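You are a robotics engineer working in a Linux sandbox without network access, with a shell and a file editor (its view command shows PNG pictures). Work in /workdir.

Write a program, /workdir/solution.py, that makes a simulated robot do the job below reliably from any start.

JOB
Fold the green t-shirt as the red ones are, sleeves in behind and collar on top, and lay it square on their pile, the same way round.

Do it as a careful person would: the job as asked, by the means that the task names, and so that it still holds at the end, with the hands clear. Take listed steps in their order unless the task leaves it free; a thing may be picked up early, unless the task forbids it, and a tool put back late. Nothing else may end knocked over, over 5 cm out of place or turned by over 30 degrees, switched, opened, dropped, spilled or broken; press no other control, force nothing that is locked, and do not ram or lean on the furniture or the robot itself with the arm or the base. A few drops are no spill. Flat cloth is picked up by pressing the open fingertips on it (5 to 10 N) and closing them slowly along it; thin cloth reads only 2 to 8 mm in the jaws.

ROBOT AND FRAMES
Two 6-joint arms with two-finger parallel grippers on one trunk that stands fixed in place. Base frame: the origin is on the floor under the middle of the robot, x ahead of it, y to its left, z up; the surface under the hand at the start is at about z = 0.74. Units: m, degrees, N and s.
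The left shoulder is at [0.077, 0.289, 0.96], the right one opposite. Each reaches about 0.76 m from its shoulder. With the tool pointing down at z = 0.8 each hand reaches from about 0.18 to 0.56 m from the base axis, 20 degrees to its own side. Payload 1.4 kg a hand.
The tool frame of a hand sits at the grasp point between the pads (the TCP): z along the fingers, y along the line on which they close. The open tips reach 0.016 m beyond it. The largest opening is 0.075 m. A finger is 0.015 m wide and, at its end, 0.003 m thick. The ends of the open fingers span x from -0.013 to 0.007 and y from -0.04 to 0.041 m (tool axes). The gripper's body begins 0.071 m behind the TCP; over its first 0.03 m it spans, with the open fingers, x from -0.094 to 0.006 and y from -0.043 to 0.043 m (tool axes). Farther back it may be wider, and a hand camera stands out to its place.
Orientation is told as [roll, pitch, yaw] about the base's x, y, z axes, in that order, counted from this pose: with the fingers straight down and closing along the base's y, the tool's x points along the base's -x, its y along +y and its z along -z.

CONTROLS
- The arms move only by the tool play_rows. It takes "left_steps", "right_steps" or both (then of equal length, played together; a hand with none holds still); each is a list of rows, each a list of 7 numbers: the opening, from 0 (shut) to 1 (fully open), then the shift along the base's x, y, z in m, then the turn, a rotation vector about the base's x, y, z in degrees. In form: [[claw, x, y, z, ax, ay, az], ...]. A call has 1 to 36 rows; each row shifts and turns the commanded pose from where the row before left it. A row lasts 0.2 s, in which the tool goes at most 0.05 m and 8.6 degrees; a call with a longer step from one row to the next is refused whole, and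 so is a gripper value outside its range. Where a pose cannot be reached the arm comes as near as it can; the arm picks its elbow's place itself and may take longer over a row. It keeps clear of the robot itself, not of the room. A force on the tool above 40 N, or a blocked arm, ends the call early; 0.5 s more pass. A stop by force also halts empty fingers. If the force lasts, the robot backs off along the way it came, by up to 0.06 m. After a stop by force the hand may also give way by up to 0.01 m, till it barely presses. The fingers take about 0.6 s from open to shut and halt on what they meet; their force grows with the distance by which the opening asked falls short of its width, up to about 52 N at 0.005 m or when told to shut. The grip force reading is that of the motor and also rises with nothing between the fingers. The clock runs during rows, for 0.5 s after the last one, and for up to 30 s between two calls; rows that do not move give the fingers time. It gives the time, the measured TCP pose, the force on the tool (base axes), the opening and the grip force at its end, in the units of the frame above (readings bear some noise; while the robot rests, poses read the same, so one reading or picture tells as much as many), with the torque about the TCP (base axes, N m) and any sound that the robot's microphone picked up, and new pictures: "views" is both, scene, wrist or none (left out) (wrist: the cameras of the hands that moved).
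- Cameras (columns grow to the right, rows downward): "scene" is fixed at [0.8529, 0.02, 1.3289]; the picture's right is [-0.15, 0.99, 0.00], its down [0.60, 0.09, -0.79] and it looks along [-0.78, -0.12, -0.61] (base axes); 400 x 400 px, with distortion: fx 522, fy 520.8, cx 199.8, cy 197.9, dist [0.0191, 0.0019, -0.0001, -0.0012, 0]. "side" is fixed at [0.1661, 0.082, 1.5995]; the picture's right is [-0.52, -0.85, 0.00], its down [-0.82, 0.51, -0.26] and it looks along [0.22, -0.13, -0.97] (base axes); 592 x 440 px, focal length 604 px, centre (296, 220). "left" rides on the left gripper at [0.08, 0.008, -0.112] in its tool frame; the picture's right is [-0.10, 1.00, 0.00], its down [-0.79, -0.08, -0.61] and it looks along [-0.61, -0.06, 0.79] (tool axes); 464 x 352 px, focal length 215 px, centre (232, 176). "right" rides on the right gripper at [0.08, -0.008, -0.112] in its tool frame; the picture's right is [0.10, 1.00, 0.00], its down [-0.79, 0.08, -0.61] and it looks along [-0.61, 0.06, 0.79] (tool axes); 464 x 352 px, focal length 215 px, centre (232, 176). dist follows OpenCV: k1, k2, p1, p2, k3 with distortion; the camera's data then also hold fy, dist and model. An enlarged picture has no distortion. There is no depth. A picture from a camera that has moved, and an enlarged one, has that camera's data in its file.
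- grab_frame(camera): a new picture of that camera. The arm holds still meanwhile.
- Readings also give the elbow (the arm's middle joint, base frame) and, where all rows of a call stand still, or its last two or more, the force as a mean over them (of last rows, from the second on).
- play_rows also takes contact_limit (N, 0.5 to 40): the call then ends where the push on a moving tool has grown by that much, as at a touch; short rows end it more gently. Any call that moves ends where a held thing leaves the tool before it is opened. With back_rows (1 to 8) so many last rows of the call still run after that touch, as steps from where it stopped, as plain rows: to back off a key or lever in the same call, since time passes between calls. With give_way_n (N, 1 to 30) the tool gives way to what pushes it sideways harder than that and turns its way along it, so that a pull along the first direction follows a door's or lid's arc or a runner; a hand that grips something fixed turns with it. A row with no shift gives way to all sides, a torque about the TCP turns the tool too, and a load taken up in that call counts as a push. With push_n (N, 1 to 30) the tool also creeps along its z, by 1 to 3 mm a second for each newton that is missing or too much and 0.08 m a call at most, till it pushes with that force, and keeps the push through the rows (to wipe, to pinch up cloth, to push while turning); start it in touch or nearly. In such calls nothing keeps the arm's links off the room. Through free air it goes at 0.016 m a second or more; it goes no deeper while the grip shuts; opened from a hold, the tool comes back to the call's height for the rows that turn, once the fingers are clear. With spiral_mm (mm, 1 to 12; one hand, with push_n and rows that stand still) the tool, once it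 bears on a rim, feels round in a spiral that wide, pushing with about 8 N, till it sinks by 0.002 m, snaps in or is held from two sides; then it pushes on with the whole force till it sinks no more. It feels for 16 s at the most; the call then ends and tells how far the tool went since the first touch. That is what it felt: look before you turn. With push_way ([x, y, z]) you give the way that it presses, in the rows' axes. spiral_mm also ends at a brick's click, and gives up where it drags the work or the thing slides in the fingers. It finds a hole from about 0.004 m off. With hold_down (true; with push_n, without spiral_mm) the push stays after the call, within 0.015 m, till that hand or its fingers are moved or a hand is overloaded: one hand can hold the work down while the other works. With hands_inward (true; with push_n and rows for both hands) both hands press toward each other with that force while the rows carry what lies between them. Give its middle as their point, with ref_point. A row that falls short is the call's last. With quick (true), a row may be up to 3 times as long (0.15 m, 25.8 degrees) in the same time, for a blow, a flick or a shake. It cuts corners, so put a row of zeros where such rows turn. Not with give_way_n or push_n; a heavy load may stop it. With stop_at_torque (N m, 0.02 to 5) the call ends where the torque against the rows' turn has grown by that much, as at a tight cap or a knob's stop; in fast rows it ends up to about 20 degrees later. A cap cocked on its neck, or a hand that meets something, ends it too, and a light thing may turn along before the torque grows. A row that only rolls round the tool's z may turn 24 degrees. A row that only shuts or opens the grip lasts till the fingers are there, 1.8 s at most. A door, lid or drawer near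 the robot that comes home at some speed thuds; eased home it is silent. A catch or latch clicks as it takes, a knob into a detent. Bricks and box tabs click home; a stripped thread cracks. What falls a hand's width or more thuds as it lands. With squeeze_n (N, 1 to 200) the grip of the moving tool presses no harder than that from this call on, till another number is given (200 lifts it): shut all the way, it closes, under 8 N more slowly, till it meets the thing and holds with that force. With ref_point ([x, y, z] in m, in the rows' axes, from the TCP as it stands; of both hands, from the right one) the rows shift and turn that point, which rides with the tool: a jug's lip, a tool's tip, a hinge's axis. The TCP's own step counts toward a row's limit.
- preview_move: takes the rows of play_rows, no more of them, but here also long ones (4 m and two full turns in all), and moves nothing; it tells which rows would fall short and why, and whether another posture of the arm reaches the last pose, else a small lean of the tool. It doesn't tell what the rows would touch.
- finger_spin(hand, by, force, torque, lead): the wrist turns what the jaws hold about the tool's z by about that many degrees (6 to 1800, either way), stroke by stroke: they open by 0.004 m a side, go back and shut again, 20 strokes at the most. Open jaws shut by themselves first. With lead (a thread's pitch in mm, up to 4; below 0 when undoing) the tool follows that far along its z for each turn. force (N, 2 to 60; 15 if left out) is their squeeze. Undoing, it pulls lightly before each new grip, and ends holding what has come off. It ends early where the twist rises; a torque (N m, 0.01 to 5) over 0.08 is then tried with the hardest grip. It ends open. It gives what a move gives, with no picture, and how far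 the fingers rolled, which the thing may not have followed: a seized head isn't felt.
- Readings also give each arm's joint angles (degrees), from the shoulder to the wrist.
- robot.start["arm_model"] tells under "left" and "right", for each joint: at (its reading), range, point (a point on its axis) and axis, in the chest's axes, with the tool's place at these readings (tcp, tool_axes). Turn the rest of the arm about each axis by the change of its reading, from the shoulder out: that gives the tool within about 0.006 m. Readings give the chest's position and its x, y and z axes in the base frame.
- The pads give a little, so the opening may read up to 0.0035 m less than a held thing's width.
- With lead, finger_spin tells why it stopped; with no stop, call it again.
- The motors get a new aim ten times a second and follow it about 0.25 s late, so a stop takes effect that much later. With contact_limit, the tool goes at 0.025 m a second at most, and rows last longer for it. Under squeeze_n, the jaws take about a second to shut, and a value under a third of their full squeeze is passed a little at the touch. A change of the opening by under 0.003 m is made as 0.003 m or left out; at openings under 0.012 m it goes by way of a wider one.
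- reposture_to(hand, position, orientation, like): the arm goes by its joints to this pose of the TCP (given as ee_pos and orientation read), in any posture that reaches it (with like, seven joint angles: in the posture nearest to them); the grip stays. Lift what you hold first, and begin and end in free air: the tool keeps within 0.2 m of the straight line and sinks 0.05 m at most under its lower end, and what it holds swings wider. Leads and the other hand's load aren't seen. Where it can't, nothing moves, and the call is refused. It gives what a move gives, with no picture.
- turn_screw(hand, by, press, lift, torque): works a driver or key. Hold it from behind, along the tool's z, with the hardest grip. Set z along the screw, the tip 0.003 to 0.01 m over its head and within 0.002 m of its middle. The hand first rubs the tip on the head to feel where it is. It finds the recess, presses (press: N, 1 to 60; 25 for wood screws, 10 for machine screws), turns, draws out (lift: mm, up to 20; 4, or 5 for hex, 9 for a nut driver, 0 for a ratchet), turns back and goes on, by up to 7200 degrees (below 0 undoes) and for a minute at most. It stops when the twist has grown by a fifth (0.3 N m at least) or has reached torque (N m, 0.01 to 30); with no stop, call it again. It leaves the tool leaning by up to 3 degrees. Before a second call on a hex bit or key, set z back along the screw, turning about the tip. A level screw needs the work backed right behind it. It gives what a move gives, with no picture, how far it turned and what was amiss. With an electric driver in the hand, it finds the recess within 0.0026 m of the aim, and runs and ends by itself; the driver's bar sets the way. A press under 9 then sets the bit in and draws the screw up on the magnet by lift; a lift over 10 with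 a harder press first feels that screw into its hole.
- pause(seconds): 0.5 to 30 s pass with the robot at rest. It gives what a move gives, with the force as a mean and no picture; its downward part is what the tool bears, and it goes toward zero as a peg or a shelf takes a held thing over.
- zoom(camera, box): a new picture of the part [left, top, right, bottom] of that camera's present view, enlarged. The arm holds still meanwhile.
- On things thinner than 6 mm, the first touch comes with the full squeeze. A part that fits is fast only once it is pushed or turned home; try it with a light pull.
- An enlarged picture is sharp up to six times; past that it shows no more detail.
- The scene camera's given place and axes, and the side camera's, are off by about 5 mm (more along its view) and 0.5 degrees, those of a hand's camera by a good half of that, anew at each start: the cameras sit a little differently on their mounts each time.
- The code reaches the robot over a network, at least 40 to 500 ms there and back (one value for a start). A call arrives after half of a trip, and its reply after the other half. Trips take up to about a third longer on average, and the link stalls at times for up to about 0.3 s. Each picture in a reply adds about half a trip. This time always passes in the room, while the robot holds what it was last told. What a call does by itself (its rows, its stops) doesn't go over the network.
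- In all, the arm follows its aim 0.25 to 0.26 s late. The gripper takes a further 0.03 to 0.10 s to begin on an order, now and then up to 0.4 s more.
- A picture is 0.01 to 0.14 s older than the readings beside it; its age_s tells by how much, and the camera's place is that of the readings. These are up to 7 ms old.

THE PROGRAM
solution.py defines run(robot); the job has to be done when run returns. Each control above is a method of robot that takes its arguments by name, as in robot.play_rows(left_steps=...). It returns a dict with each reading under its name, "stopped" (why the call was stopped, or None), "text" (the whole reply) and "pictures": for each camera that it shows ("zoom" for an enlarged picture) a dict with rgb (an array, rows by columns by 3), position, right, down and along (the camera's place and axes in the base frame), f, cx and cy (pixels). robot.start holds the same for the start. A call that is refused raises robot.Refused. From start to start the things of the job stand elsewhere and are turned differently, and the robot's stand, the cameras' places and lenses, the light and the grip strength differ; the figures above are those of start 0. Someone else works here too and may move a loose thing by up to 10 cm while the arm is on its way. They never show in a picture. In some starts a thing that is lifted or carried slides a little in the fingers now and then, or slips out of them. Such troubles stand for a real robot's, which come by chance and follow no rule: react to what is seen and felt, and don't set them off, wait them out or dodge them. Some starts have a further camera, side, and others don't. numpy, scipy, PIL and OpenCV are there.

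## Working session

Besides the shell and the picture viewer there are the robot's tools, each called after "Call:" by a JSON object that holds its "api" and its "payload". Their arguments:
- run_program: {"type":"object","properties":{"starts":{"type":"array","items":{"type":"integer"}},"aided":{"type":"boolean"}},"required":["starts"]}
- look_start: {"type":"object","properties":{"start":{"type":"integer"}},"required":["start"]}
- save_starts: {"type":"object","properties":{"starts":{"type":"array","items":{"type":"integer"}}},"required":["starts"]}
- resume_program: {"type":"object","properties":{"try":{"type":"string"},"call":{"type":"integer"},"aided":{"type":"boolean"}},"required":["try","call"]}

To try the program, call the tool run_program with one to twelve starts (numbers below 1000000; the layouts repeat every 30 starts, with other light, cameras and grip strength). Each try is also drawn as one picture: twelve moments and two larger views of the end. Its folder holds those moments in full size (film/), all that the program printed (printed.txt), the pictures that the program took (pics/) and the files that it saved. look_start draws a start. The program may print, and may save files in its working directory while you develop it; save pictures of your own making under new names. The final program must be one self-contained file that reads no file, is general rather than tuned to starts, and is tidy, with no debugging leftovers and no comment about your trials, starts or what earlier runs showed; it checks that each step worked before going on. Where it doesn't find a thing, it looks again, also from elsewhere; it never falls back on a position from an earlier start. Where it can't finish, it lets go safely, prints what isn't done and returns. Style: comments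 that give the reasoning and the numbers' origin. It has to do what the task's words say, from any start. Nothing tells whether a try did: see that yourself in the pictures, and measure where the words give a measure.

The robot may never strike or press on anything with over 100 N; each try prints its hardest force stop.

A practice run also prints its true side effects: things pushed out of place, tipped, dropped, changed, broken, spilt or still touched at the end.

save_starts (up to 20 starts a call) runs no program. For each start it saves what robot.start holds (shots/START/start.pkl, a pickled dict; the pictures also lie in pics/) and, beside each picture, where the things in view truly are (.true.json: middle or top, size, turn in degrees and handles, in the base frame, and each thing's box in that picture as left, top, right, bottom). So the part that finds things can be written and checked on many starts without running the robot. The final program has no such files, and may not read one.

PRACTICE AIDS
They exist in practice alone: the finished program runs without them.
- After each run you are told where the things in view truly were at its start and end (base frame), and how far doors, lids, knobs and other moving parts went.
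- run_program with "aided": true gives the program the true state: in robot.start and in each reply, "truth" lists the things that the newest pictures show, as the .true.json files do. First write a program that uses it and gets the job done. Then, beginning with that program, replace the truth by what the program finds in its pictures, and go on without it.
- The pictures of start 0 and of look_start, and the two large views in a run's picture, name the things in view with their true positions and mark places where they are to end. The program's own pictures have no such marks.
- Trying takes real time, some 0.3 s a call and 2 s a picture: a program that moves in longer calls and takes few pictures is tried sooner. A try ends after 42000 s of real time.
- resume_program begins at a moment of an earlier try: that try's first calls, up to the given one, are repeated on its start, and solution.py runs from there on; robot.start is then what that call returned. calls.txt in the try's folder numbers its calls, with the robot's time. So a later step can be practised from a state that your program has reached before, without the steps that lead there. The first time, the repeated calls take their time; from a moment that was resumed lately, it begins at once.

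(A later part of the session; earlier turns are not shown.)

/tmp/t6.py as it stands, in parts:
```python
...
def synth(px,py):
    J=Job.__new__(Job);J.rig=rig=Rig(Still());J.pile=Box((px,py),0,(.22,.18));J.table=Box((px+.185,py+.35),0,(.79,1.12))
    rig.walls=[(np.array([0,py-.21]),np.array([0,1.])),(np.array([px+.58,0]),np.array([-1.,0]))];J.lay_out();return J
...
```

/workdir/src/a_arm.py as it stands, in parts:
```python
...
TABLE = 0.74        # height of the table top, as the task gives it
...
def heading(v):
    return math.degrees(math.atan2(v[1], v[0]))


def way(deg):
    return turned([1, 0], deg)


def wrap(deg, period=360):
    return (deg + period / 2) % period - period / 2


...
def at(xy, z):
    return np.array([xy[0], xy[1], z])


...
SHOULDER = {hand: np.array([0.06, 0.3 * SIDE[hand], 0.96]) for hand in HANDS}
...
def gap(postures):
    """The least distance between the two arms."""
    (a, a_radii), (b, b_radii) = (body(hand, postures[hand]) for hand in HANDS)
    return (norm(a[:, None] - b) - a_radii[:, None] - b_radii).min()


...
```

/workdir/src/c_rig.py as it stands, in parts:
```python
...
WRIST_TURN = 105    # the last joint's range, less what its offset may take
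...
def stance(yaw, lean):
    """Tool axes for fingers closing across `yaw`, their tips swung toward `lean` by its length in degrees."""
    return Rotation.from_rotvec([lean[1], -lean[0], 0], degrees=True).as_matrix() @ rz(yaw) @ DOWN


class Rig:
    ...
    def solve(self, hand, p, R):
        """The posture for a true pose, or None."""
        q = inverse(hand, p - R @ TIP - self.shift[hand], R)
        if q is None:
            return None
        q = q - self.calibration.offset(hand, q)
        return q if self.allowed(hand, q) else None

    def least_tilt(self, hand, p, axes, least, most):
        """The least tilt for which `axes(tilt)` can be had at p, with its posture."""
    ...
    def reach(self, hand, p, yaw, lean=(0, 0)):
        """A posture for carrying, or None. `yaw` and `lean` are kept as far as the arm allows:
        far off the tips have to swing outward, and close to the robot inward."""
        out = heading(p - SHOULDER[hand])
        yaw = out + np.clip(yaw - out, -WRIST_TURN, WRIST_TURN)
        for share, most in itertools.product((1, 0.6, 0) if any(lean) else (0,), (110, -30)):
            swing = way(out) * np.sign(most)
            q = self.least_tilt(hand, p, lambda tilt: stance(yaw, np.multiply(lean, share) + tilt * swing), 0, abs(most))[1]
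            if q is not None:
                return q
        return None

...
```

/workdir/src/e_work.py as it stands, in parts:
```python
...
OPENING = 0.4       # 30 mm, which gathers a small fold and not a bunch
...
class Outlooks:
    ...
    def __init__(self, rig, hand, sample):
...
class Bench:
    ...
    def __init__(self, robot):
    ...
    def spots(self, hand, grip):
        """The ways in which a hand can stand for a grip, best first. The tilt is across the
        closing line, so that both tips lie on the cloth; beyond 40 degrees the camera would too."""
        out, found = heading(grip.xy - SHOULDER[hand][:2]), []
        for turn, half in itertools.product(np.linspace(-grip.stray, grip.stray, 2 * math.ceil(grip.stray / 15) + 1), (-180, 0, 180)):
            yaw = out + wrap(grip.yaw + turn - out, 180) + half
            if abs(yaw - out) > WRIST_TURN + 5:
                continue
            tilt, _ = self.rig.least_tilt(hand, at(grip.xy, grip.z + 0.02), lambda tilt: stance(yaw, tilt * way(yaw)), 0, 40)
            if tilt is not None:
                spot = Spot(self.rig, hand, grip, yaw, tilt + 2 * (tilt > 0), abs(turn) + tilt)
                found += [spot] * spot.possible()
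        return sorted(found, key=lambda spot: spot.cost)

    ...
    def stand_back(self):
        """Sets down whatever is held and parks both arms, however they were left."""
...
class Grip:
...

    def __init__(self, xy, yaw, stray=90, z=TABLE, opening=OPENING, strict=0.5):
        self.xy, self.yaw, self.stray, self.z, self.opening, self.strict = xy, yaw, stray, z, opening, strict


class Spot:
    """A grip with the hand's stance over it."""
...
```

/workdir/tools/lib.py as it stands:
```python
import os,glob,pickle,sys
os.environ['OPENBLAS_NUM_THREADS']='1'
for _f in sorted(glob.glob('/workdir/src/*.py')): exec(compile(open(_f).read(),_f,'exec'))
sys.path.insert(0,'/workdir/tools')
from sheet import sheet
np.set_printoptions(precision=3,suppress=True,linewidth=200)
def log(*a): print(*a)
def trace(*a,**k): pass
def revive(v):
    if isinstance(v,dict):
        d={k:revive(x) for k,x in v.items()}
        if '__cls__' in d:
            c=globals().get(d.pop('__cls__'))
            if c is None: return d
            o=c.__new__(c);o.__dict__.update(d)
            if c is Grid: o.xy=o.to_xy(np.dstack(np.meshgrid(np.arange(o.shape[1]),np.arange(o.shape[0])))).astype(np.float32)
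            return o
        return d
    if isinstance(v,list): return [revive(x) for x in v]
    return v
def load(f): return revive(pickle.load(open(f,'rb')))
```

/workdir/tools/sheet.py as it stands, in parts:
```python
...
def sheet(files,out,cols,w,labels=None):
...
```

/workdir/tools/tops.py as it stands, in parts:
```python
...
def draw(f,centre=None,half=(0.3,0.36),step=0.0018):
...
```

View /workdir/v/a.png

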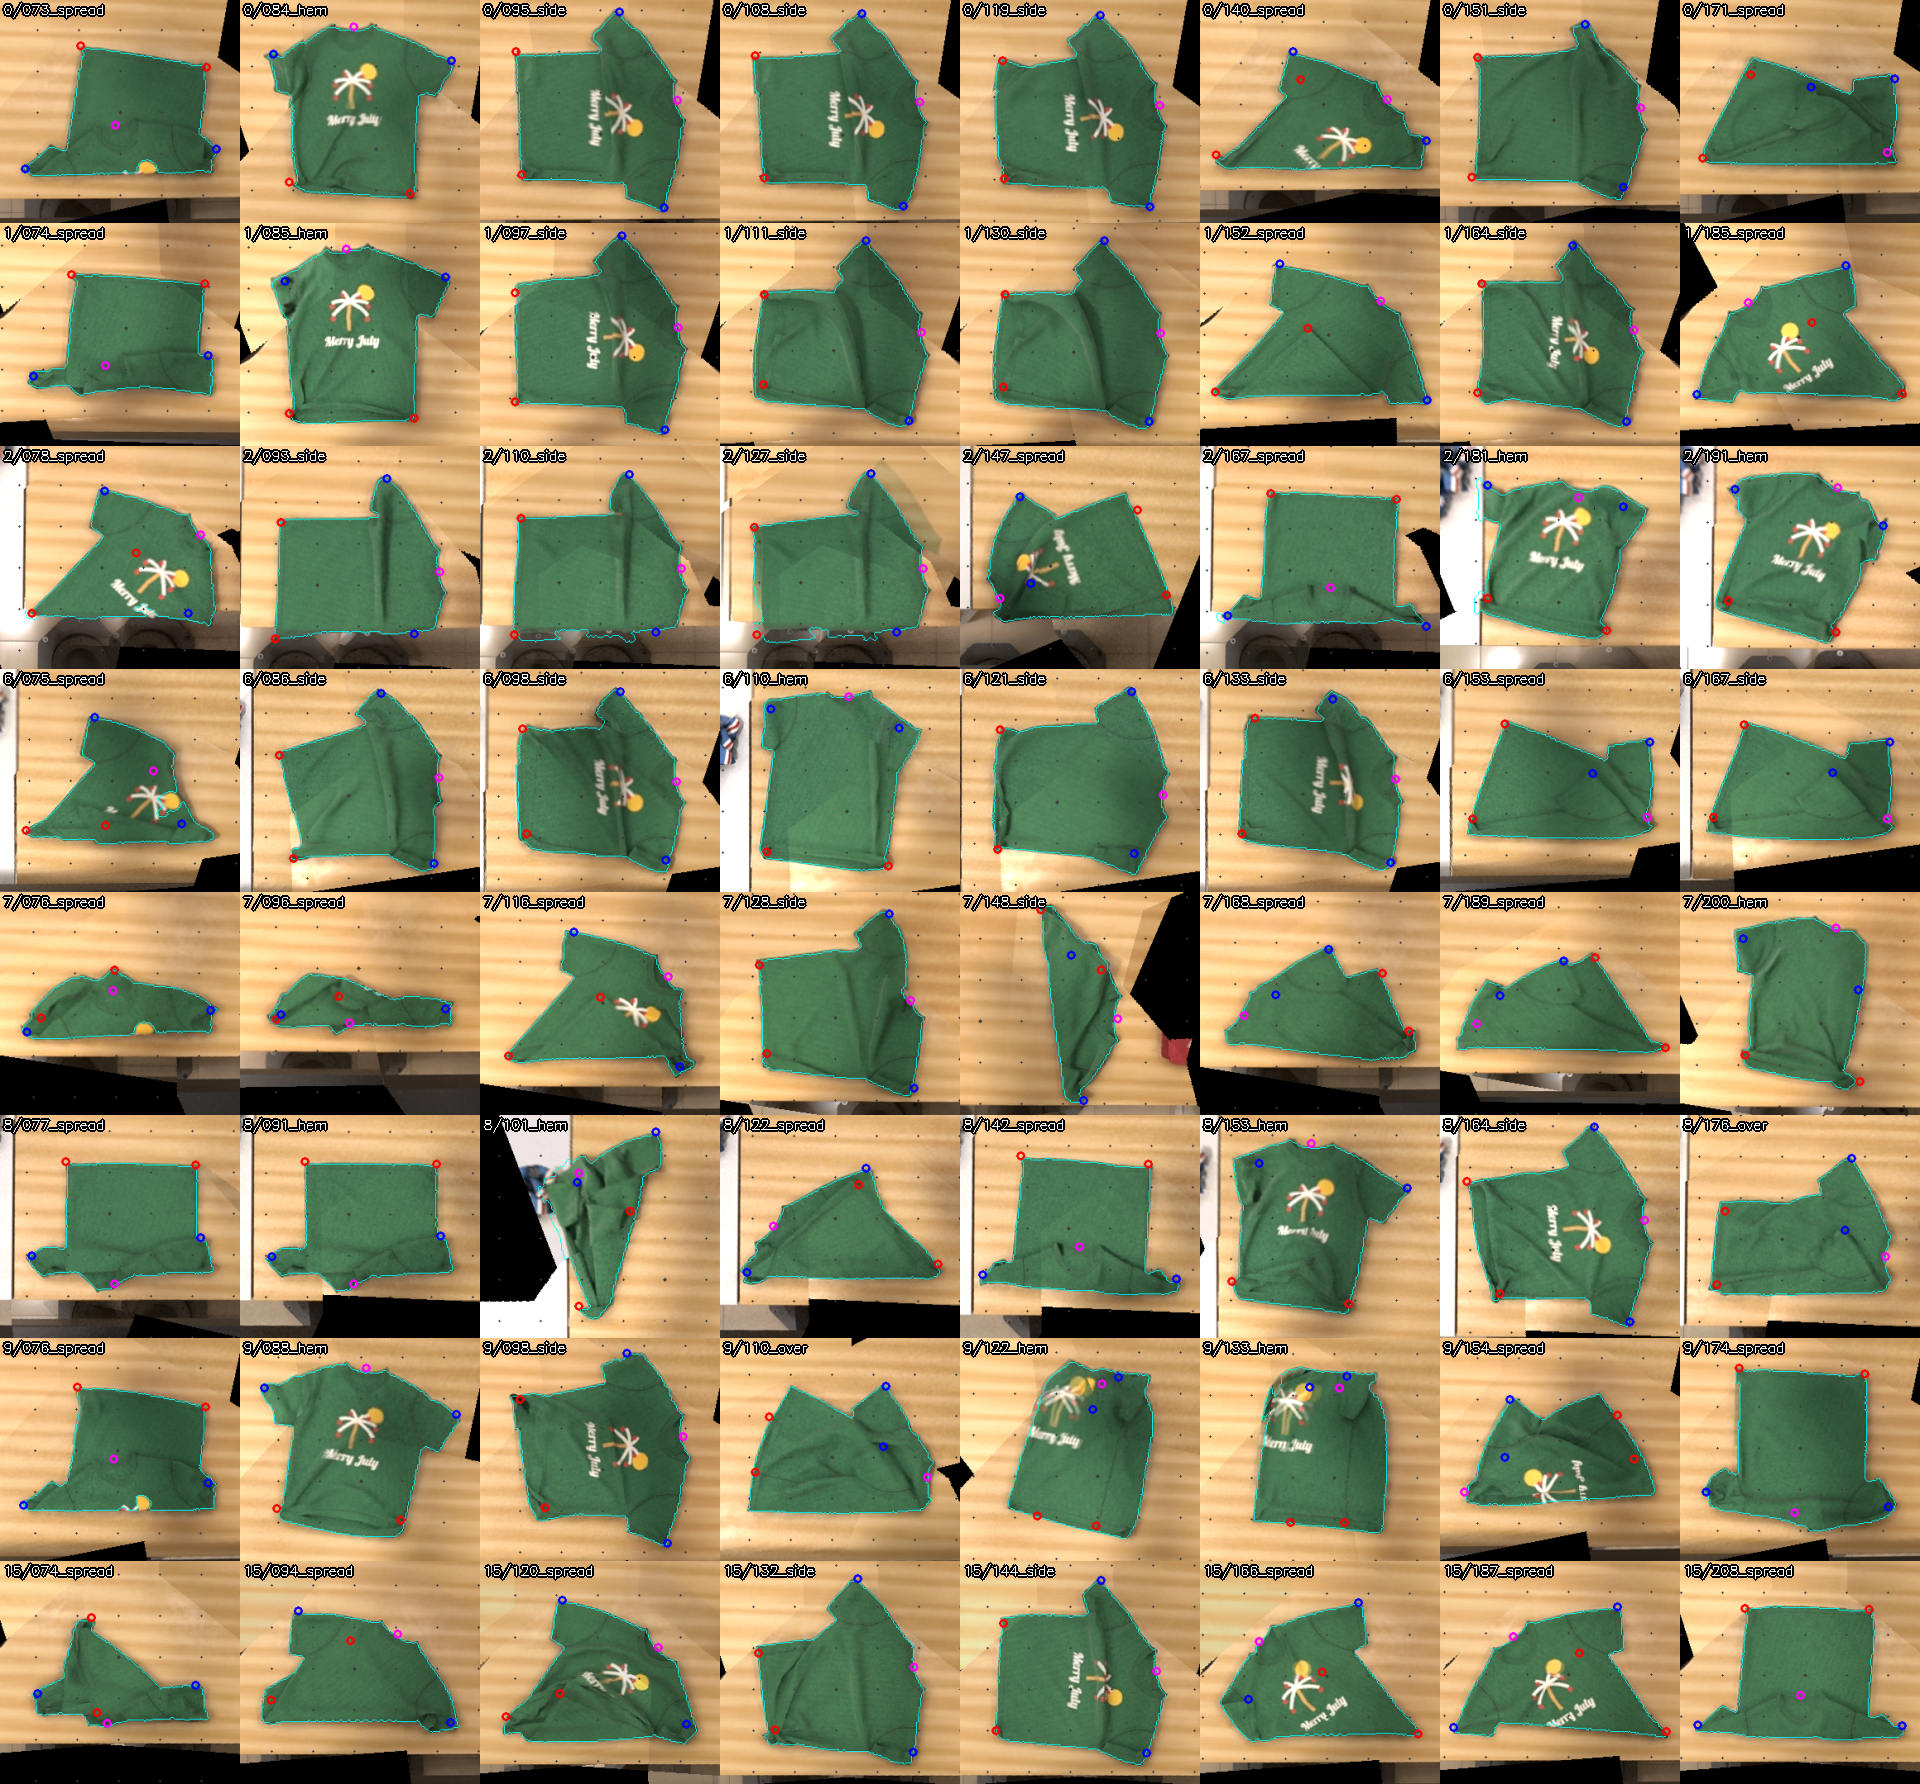

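```bash
cd /workdir && for s in 21 4 3 8 5 9; do echo "== $s"; awk '/turn_over\?/{t=$0;b=""} /pinched|stretch/{b=b"\n"$0} /after_over/{print t b}' runs/015_start$s/log.txt | sed 's/array//g; s/np.float64//g' | cut -c1-210 | grep -v 'stretch 0.3[0-9]* ' ; done; echo; grep -h -B3 -A0 'fingers missed' runs/015_start{1,2,6,8}/log.txt | grep pinched | sed 's/array//g' | cut -c1-220; grep -h -e STOPPED -e '!!' runs/015_start{1,6,7,8}/log.txt | cut -c1-330
```

```text
== 21
   # turn_over? 0.0052 [0.94, 0.93] 0.355 {'left': ([0.505, 0.204]), 'right': ([ 0.566, -0.146])}
   # pinched {'left': (([0.506, 0.202, 0.741]), ([0.505, 0.204]), -80, 0.0, 0.0036), 'right': (([ 0.563, -0.147,  0.742]), ([ 0.566, -0.146]), 85, 13.0, 0.003)}
   # stretch 0.405 0.382 [0.0033, 0.003]
== 4
   # turn_over? 0.0065 [0.94, 0.94] 0.35 {'left': ([0.517, 0.165]), 'right': ([ 0.556, -0.183])}
   # pinched {'left': (([0.517, 0.168, 0.74 ]), ([0.517, 0.167]), -83, 0.0, 0.0022), 'right': (([ 0.555, -0.182,  0.74 ]), ([ 0.556, -0.183]), 97, 0.0, 0.0036)}
   # stretch 0.405 0.391 [0.0022, 0.0034]
   # stretch 0.435 0.4 [0.0022, 0.0034]
== 3
   # turn_over? 0.0051 [0.93, 0.93] 0.344 {'left': ([0.502, 0.173]), 'right': ([ 0.513, -0.17 ])}
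   # pinched {'left': (([0.507, 0.172, 0.74 ]), ([0.502, 0.175]), -88, 0.0, 0.0026), 'right': (([ 0.512, -0.168,  0.743]), ([ 0.511, -0.168]), 92, 0.0, 0.0029)}
   # stretch 0.405 0.383 [0.0023, 0.0026]
== 8
   # turn_over? 0.0065 [0.94, 0.94] 0.347 {'left': ([0.503, 0.171]), 'right': ([ 0.554, -0.172])}
   # pinched {'left': (([0.504, 0.175, 0.739]), ([0.505, 0.175]), -81, 0.0, 0.0022), 'right': (([ 0.551, -0.173,  0.741]), ([ 0.552, -0.172]), 99, 0.0, 0.0028)}
   # stretch 0.405 0.387 [0.0022, 0.0028]
   # stretch 0.435 0.401 [0.0022, 0.0028]
== 5
   # turn_over? 0.0051 [0.95, 0.89] 0.323 {'left': ([0.525, 0.147]), 'right': ([ 0.521, -0.176])}
   # pinched {'left': (([0.526, 0.145, 0.74 ]), ([0.527, 0.145]), -91, 0.0, 0.0017), 'right': (([ 0.521, -0.178,  0.743]), ([ 0.521, -0.178]), 89, 0.0, 0.0026)}
   # stretch 0.405 0.395 [0.0017, 0.0026]
   # stretch 0.435 0.408 [0.0017, 0.0026]
== 9
   # turn_over? 0.0061 [0.92, 0.89] 0.336 {'left': ([0.511, 0.185]), 'right': ([ 0.557, -0.147])}
   # pinched {'left': (([0.511, 0.175, 0.742]), ([0.511, 0.175]), -82, 0.0, 0.002), 'right': (([ 0.555, -0.147,  0.742]), ([ 0.557, -0.147]), 98, 0.0, 0.0031)}
   # stretch 0.405 0.39 [0.002, 0.0031]
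   # stretch 0.435 0.399 [0.002, 0.0031]

   # pinched {'left': (([0.532, 0.153, 0.742]), ([0.527, 0.157]), 50, 0.0, 0.0005), 'right': (([ 0.657, -0.069,  0.745]), ([ 0.656, -0.071]), -7, 39.0, 0.0032)}
   # pinched {'left': (([0.534, 0.08 , 0.743]), ([0.534, 0.08 ]), 38, 21.0, 0.0), 'right': (([ 0.649, -0.16 ,  0.742]), ([ 0.651, -0.16 ]), 7, 30.0, 0.003)}
   # pinched {'left': (([0.541, 0.085, 0.744]), ([0.541, 0.085]), 50, 27.0, 0.0), 'right': (([ 0.647, -0.16 ,  0.742]), ([ 0.648, -0.162]), 2, 31.0, 0.003)}
   # pinched {'left': (([0.509, 0.094, 0.741]), ([0.508, 0.092]), 25, 0.0, 0.0), 'right': (([ 0.472, -0.23 ,  0.744]), ([ 0.469, -0.23 ]), -35, 0.0, 0.0029)}
   # pinched {'left': (([0.513, 0.088, 0.74 ]), ([0.51 , 0.089]), 40, 0.0, 0.0028), 'right': (([ 0.505, -0.197,  0.742]), ([ 0.504, -0.196]), -44, 0.0, 0.0006)}
   # pinched {'right': (([ 0.344, -0.228,  0.745]), ([ 0.344, -0.236]), -3, 0.0, 0.0)}
122 [193.0|2400] play_rows l3:[0.535 0.151 0.916] F[-13.5, 2.6, -3.6] w0.0445 r3:[ 0.642 -0.073  0.913] F[-4.1, -2.1, 0.4] w0.0452 |!! right hand out of reach, approached as far as the arm can: row 3 (row 3: the arm is stretched; short by 0.009 m and 0.0 degrees)
162 [252.9|3602] play_rows l3:[0.502 0.098 0.898] F[-5.7, 1.5, -0.2] w0.0451 r3:[ 0.467 -0.231  0.916] F[11.4, 0.3, 2.1] w0.0448 |!! left hand out of reach, approached as far as the arm can: row 3 (row 3: joint 4 at its end (1 is at the shoulder); short by 0.014 m and 0.0 degrees)
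175 [275.4|3858] play_rows l17:[0.616 0.167 1.006] F[-11.4, 1.7, -4.2] w0.0 r17:[ 0.6   -0.22   1.061] F[-0.2, -0.9, 0.3] w0.0022 |!! stopped in row 6 (left hand): the held thing left the tool; the commanded pose is now the measured one STOPPED
133 [202.2|3555] play_rows l10:[0.52  0.169 0.799] F[2.2, -0.6, 0.9] w0.0007 r10:[ 0.635 -0.128  0.798] F[0.4, 0.1, -0.1] w0.0026 |!! stopped in row 3 (left hand): the held thing left the tool; the commanded pose is now the measured one STOPPED
86 [102.6|1332] play_rows l3:[0.508 0.09  0.892] F[1.2, -0.2, 0.0] w0.0446 r3:[ 0.503 -0.196  0.903] F[-6.5, -0.8, -2.2] w0.0446 |!! left hand out of reach, approached as far as the arm can: row 2 (row 2: joint 4 at its end (1 is at the shoulder); short by 0.008 m and 0.0 degrees)
96 [119.6|1531] play_rows l10:[0.742 0.122 1.167] F[1.7, 0.1, -0.7] w0.0031 r10:[ 0.699 -0.161  1.178] F[-0.1, 0.0, -0.4] w0.0003 |!! stopped in row 10 (right hand): the held thing left the tool; the commanded pose is now the measured one STOPPED
```

```bash
cd /workdir && python3 - <<'E'
exec(open('/workdir/tools/tops.py').read().split("if __name__")[0])
ims=[];names=[]
for s,a,b in ((4,109,121),(5,98,110),(9,98,110),(21,97,108)):
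    for n in (a,b):
        f=glob.glob(f'/workdir/runs/015_start{s}/tr_{n:03d}_after*')[0]
        im=draw(f,None,(0.26,0.24),0.001).astype(np.float32)
        g=im[...,1];k=cv2.GaussianBlur(g,(0,0),12)
        im=(im*((g/(k+1))**1.5)[...,None]*1.25).clip(0,255).astype(np.uint8)
        ims.append(im);names.append(f'{s}/{n}')
sheet(ims[0::2]+ims[1::2],'/workdir/v/a.png',4,480,names[0::2]+names[1::2])
E
```

```text
(no output)
```

View /workdir/v/a.png

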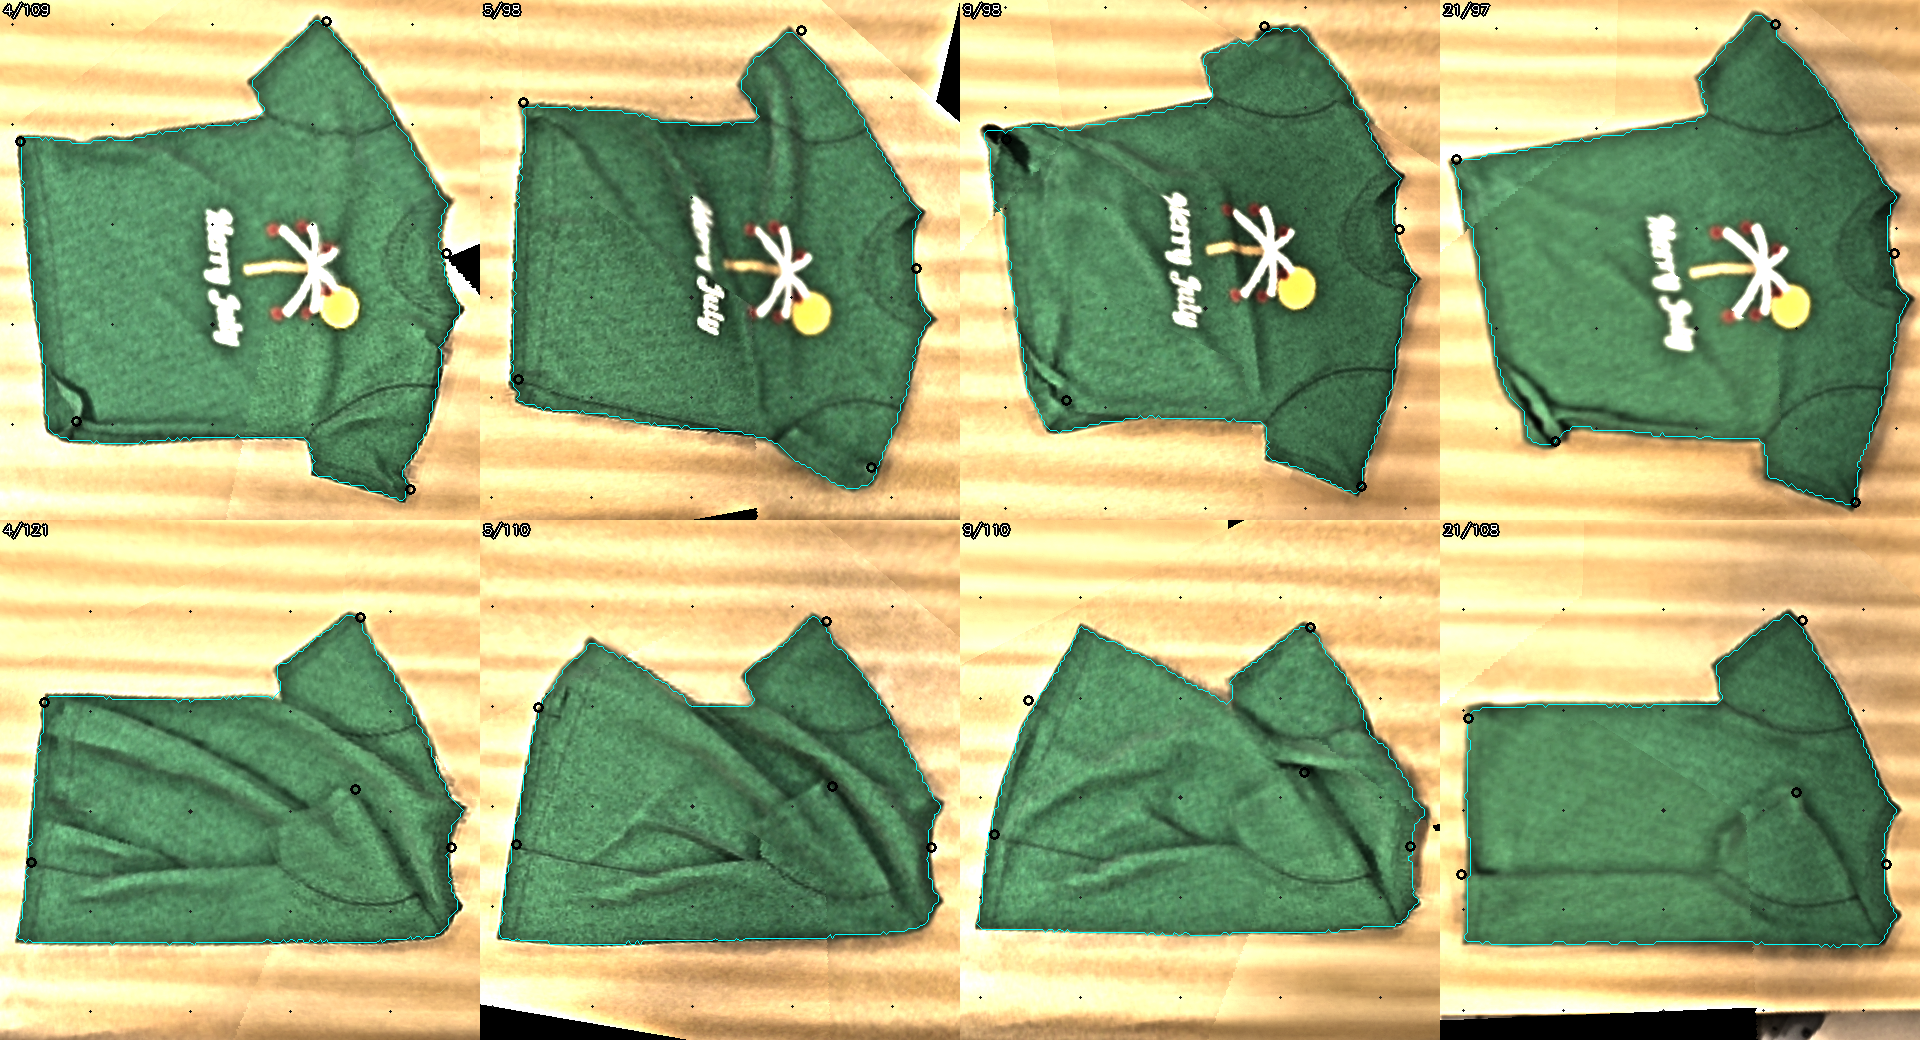

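```bash
cd /workdir
cp -r src old/src_015
python3 - <<'E'
p='/workdir/src/e_work.py';s=open(p).read()
s=s.replace('''(-180, 0, 180)):
            yaw = out + wrap(grip.yaw + turn - out, 180) + half
            if abs(yaw - out) > WRIST_TURN + 5:
                continue
            tilt, _ = self.rig.least_tilt(hand, at(grip.xy, grip.z + 0.02), lambda tilt: stance(yaw, tilt * way(yaw)), 0, 40)
            if tilt is not None:
                spot = Spot(self.rig, hand, grip, yaw, tilt + 2 * (tilt > 0), abs(turn) + tilt)
''','''(-180, 0, 180)):
            yaw = out + wrap(grip.yaw + turn - out, 180) + half
            if abs(yaw - out) > grip.wrist or grip.tilt and abs(wrap(yaw - grip.yaw)) > 90:
                continue
            tilt, _ = self.rig.least_tilt(hand, at(grip.xy, grip.z + 0.02), lambda tilt: stance(yaw, tilt * way(yaw)), grip.tilt, 40)
            if tilt is not None:
                spot = Spot(self.rig, hand, grip, yaw, tilt + 2 * (tilt > grip.tilt), abs(turn) + tilt)
''')
s=s.replace('''    def __init__(self, xy, yaw, stray=90, z=TABLE, opening=OPENING, strict=0.5):
        self.xy, self.yaw, self.stray, self.z, self.opening, self.strict = xy, yaw, stray, z, opening, strict
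''','''    def __init__(self, xy, yaw, stray=90, z=TABLE, opening=OPENING, strict=0.5, tilt=0):
        self.xy, self.yaw, self.stray, self.z, self.opening, self.strict, self.tilt = xy, yaw, stray, z, opening, strict, tilt
        self.wrist = 180 if tilt else WRIST_TURN + 5
''')
open(p,'w').write(s)
p='/workdir/src/c_rig.py';s=open(p).read()
s=s.replace('''        out = heading(p - SHOULDER[hand])
        yaw = out + np.clip(yaw - out, -WRIST_TURN, WRIST_TURN)
        for share''','''        q = self.solve(hand, p, stance(yaw, lean))
        if q is not None:
            return q
        out = heading(p - SHOULDER[hand])
        yaw = out + np.clip(yaw - out, -WRIST_TURN, WRIST_TURN)
        for share''')
open(p,'w').write(s)
E
cat > /tmp/t7.py <<'E'
exec(open('/tmp/t6.py').read().split("if __name__")[0])
J=synth(.41,-.43);rig=J.rig
for xc in (.35,.39):
 for y in (-.3,-.25,-.2,-.1,0,.1,.15,.2):
  o=f'x{xc} y{y:5.2f}'
  for role in (1,-1):
    best=None
    for yl,yr,tl,tr in itertools.product((-90,-60),(90,60),(0,20,35),(0,20,35)):
        ql=rig.solve('left',np.array([xc-role*.075,y,.75]),stance(yl,tl*way(yl)));qr=rig.solve('right',np.array([xc+role*.075,y,.75]),stance(yr,tr*way(yr)))
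        if ql is None or qr is None: continue
        g=gap({'left':ql,'right':qr})
        if best is None or g>best[0]: best=(round(g,3),yl,yr,tl,tr)
        if (yl,yr,tl,tr)==(-90,90,35,35): o+=f' [V {g:.3f}]'
    o+=f' {"Lnear" if role>0 else "Lfar"}:{best}'
  print(o.replace('np.float64',''))
E
python3 /tmp/t7.py
```

```text
x0.35 y-0.30 Lnear:None Lfar:None
x0.35 y-0.25 [V -0.011] Lnear:((0.015), -90, 60, 35, 0) Lfar:None
x0.35 y-0.20 [V -0.011] Lnear:((0.015), -90, 60, 35, 0) Lfar:((-0.002), -60, 90, 35, 35)
x0.35 y-0.10 [V -0.011] Lnear:((0.015), -90, 60, 35, 0) [V -0.012] Lfar:((0.009), -90, 90, 35, 20)
x0.35 y 0.00 [V -0.011] Lnear:((0.015), -90, 60, 35, 0) [V -0.011] Lfar:((0.015), -60, 90, 0, 35)
x0.35 y 0.10 [V -0.012] Lnear:((0.009), -90, 90, 20, 35) [V -0.011] Lfar:((0.015), -60, 90, 0, 35)
x0.35 y 0.15 [V -0.012] Lnear:((0.008), -90, 90, 20, 35) [V -0.011] Lfar:((0.015), -60, 90, 0, 35)
x0.35 y 0.20 Lnear:((-0.002), -90, 60, 35, 35) [V -0.011] Lfar:((0.015), -60, 90, 0, 35)
x0.39 y-0.30 Lnear:None Lfar:None
x0.39 y-0.25 [V -0.011] Lnear:((0.015), -60, 60, 35, 0) Lfar:None
x0.39 y-0.20 [V -0.011] Lnear:((0.015), -90, 60, 35, 0) Lfar:None
x0.39 y-0.10 [V -0.011] Lnear:((0.015), -90, 60, 35, 0) [V -0.012] Lfar:((0.009), -90, 90, 35, 20)
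x0.39 y 0.00 [V -0.012] Lnear:((0.011), -90, 90, 20, 35) [V -0.012] Lfar:((0.011), -90, 90, 35, 20)
x0.39 y 0.10 [V -0.012] Lnear:((0.009), -90, 90, 20, 35) [V -0.011] Lfar:((0.015), -60, 90, 0, 35)
x0.39 y 0.15 [V -0.012] Lnear:((0.008), -90, 90, 20, 35) [V -0.011] Lfar:((0.015), -60, 90, 0, 35)
x0.39 y 0.20 Lnear:None [V -0.011] Lfar:((0.015), -60, 90, 0, 35)
```

```bash
cd /workdir && ls && wc -l src/*.py
```

```text
data
exp
old
pics
runs
shots
solution.py
src
start0
tools
v
  158 src/a_arm.py
  238 src/b_cal.py
  230 src/c_rig.py
  155 src/d_see.py
   95 src/d_shirt.py
  265 src/e_work.py
  345 src/f_job.py
 1486 total
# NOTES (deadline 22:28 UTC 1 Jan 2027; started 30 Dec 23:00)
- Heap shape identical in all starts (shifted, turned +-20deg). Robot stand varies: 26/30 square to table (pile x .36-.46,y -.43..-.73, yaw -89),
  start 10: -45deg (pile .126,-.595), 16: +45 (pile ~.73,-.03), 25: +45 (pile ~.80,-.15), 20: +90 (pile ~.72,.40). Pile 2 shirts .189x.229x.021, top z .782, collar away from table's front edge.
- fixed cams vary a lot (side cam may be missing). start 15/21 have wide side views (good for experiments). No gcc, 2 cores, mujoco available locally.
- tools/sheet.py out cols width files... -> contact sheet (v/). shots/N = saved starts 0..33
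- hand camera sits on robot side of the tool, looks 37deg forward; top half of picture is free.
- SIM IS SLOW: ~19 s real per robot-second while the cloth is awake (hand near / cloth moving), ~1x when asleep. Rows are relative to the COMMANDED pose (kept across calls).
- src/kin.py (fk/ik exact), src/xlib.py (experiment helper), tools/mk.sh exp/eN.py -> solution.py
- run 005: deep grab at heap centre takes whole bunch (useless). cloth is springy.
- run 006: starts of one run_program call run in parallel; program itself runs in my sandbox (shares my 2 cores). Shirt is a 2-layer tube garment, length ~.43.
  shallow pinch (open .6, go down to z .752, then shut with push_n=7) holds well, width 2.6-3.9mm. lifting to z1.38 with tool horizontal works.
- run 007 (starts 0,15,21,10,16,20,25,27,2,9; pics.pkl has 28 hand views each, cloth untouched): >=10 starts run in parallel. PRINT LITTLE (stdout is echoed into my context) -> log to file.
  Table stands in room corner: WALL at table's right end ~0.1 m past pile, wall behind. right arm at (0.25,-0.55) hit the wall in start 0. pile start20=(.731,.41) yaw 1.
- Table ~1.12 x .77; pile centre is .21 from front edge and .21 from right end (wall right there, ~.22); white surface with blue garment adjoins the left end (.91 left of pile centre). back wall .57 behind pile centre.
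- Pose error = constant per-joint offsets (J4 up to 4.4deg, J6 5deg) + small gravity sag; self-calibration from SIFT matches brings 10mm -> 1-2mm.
PLAN: calibrate -> lowest-point regrasps on table until diagonal (sleeve tip + opposite hem corner) -> 2-hand lay-down -> fit folded template -> hem corners -> lay face down
  -> side folds -> half fold -> ONE-handed carry to pile (left arm can't reach it).
```

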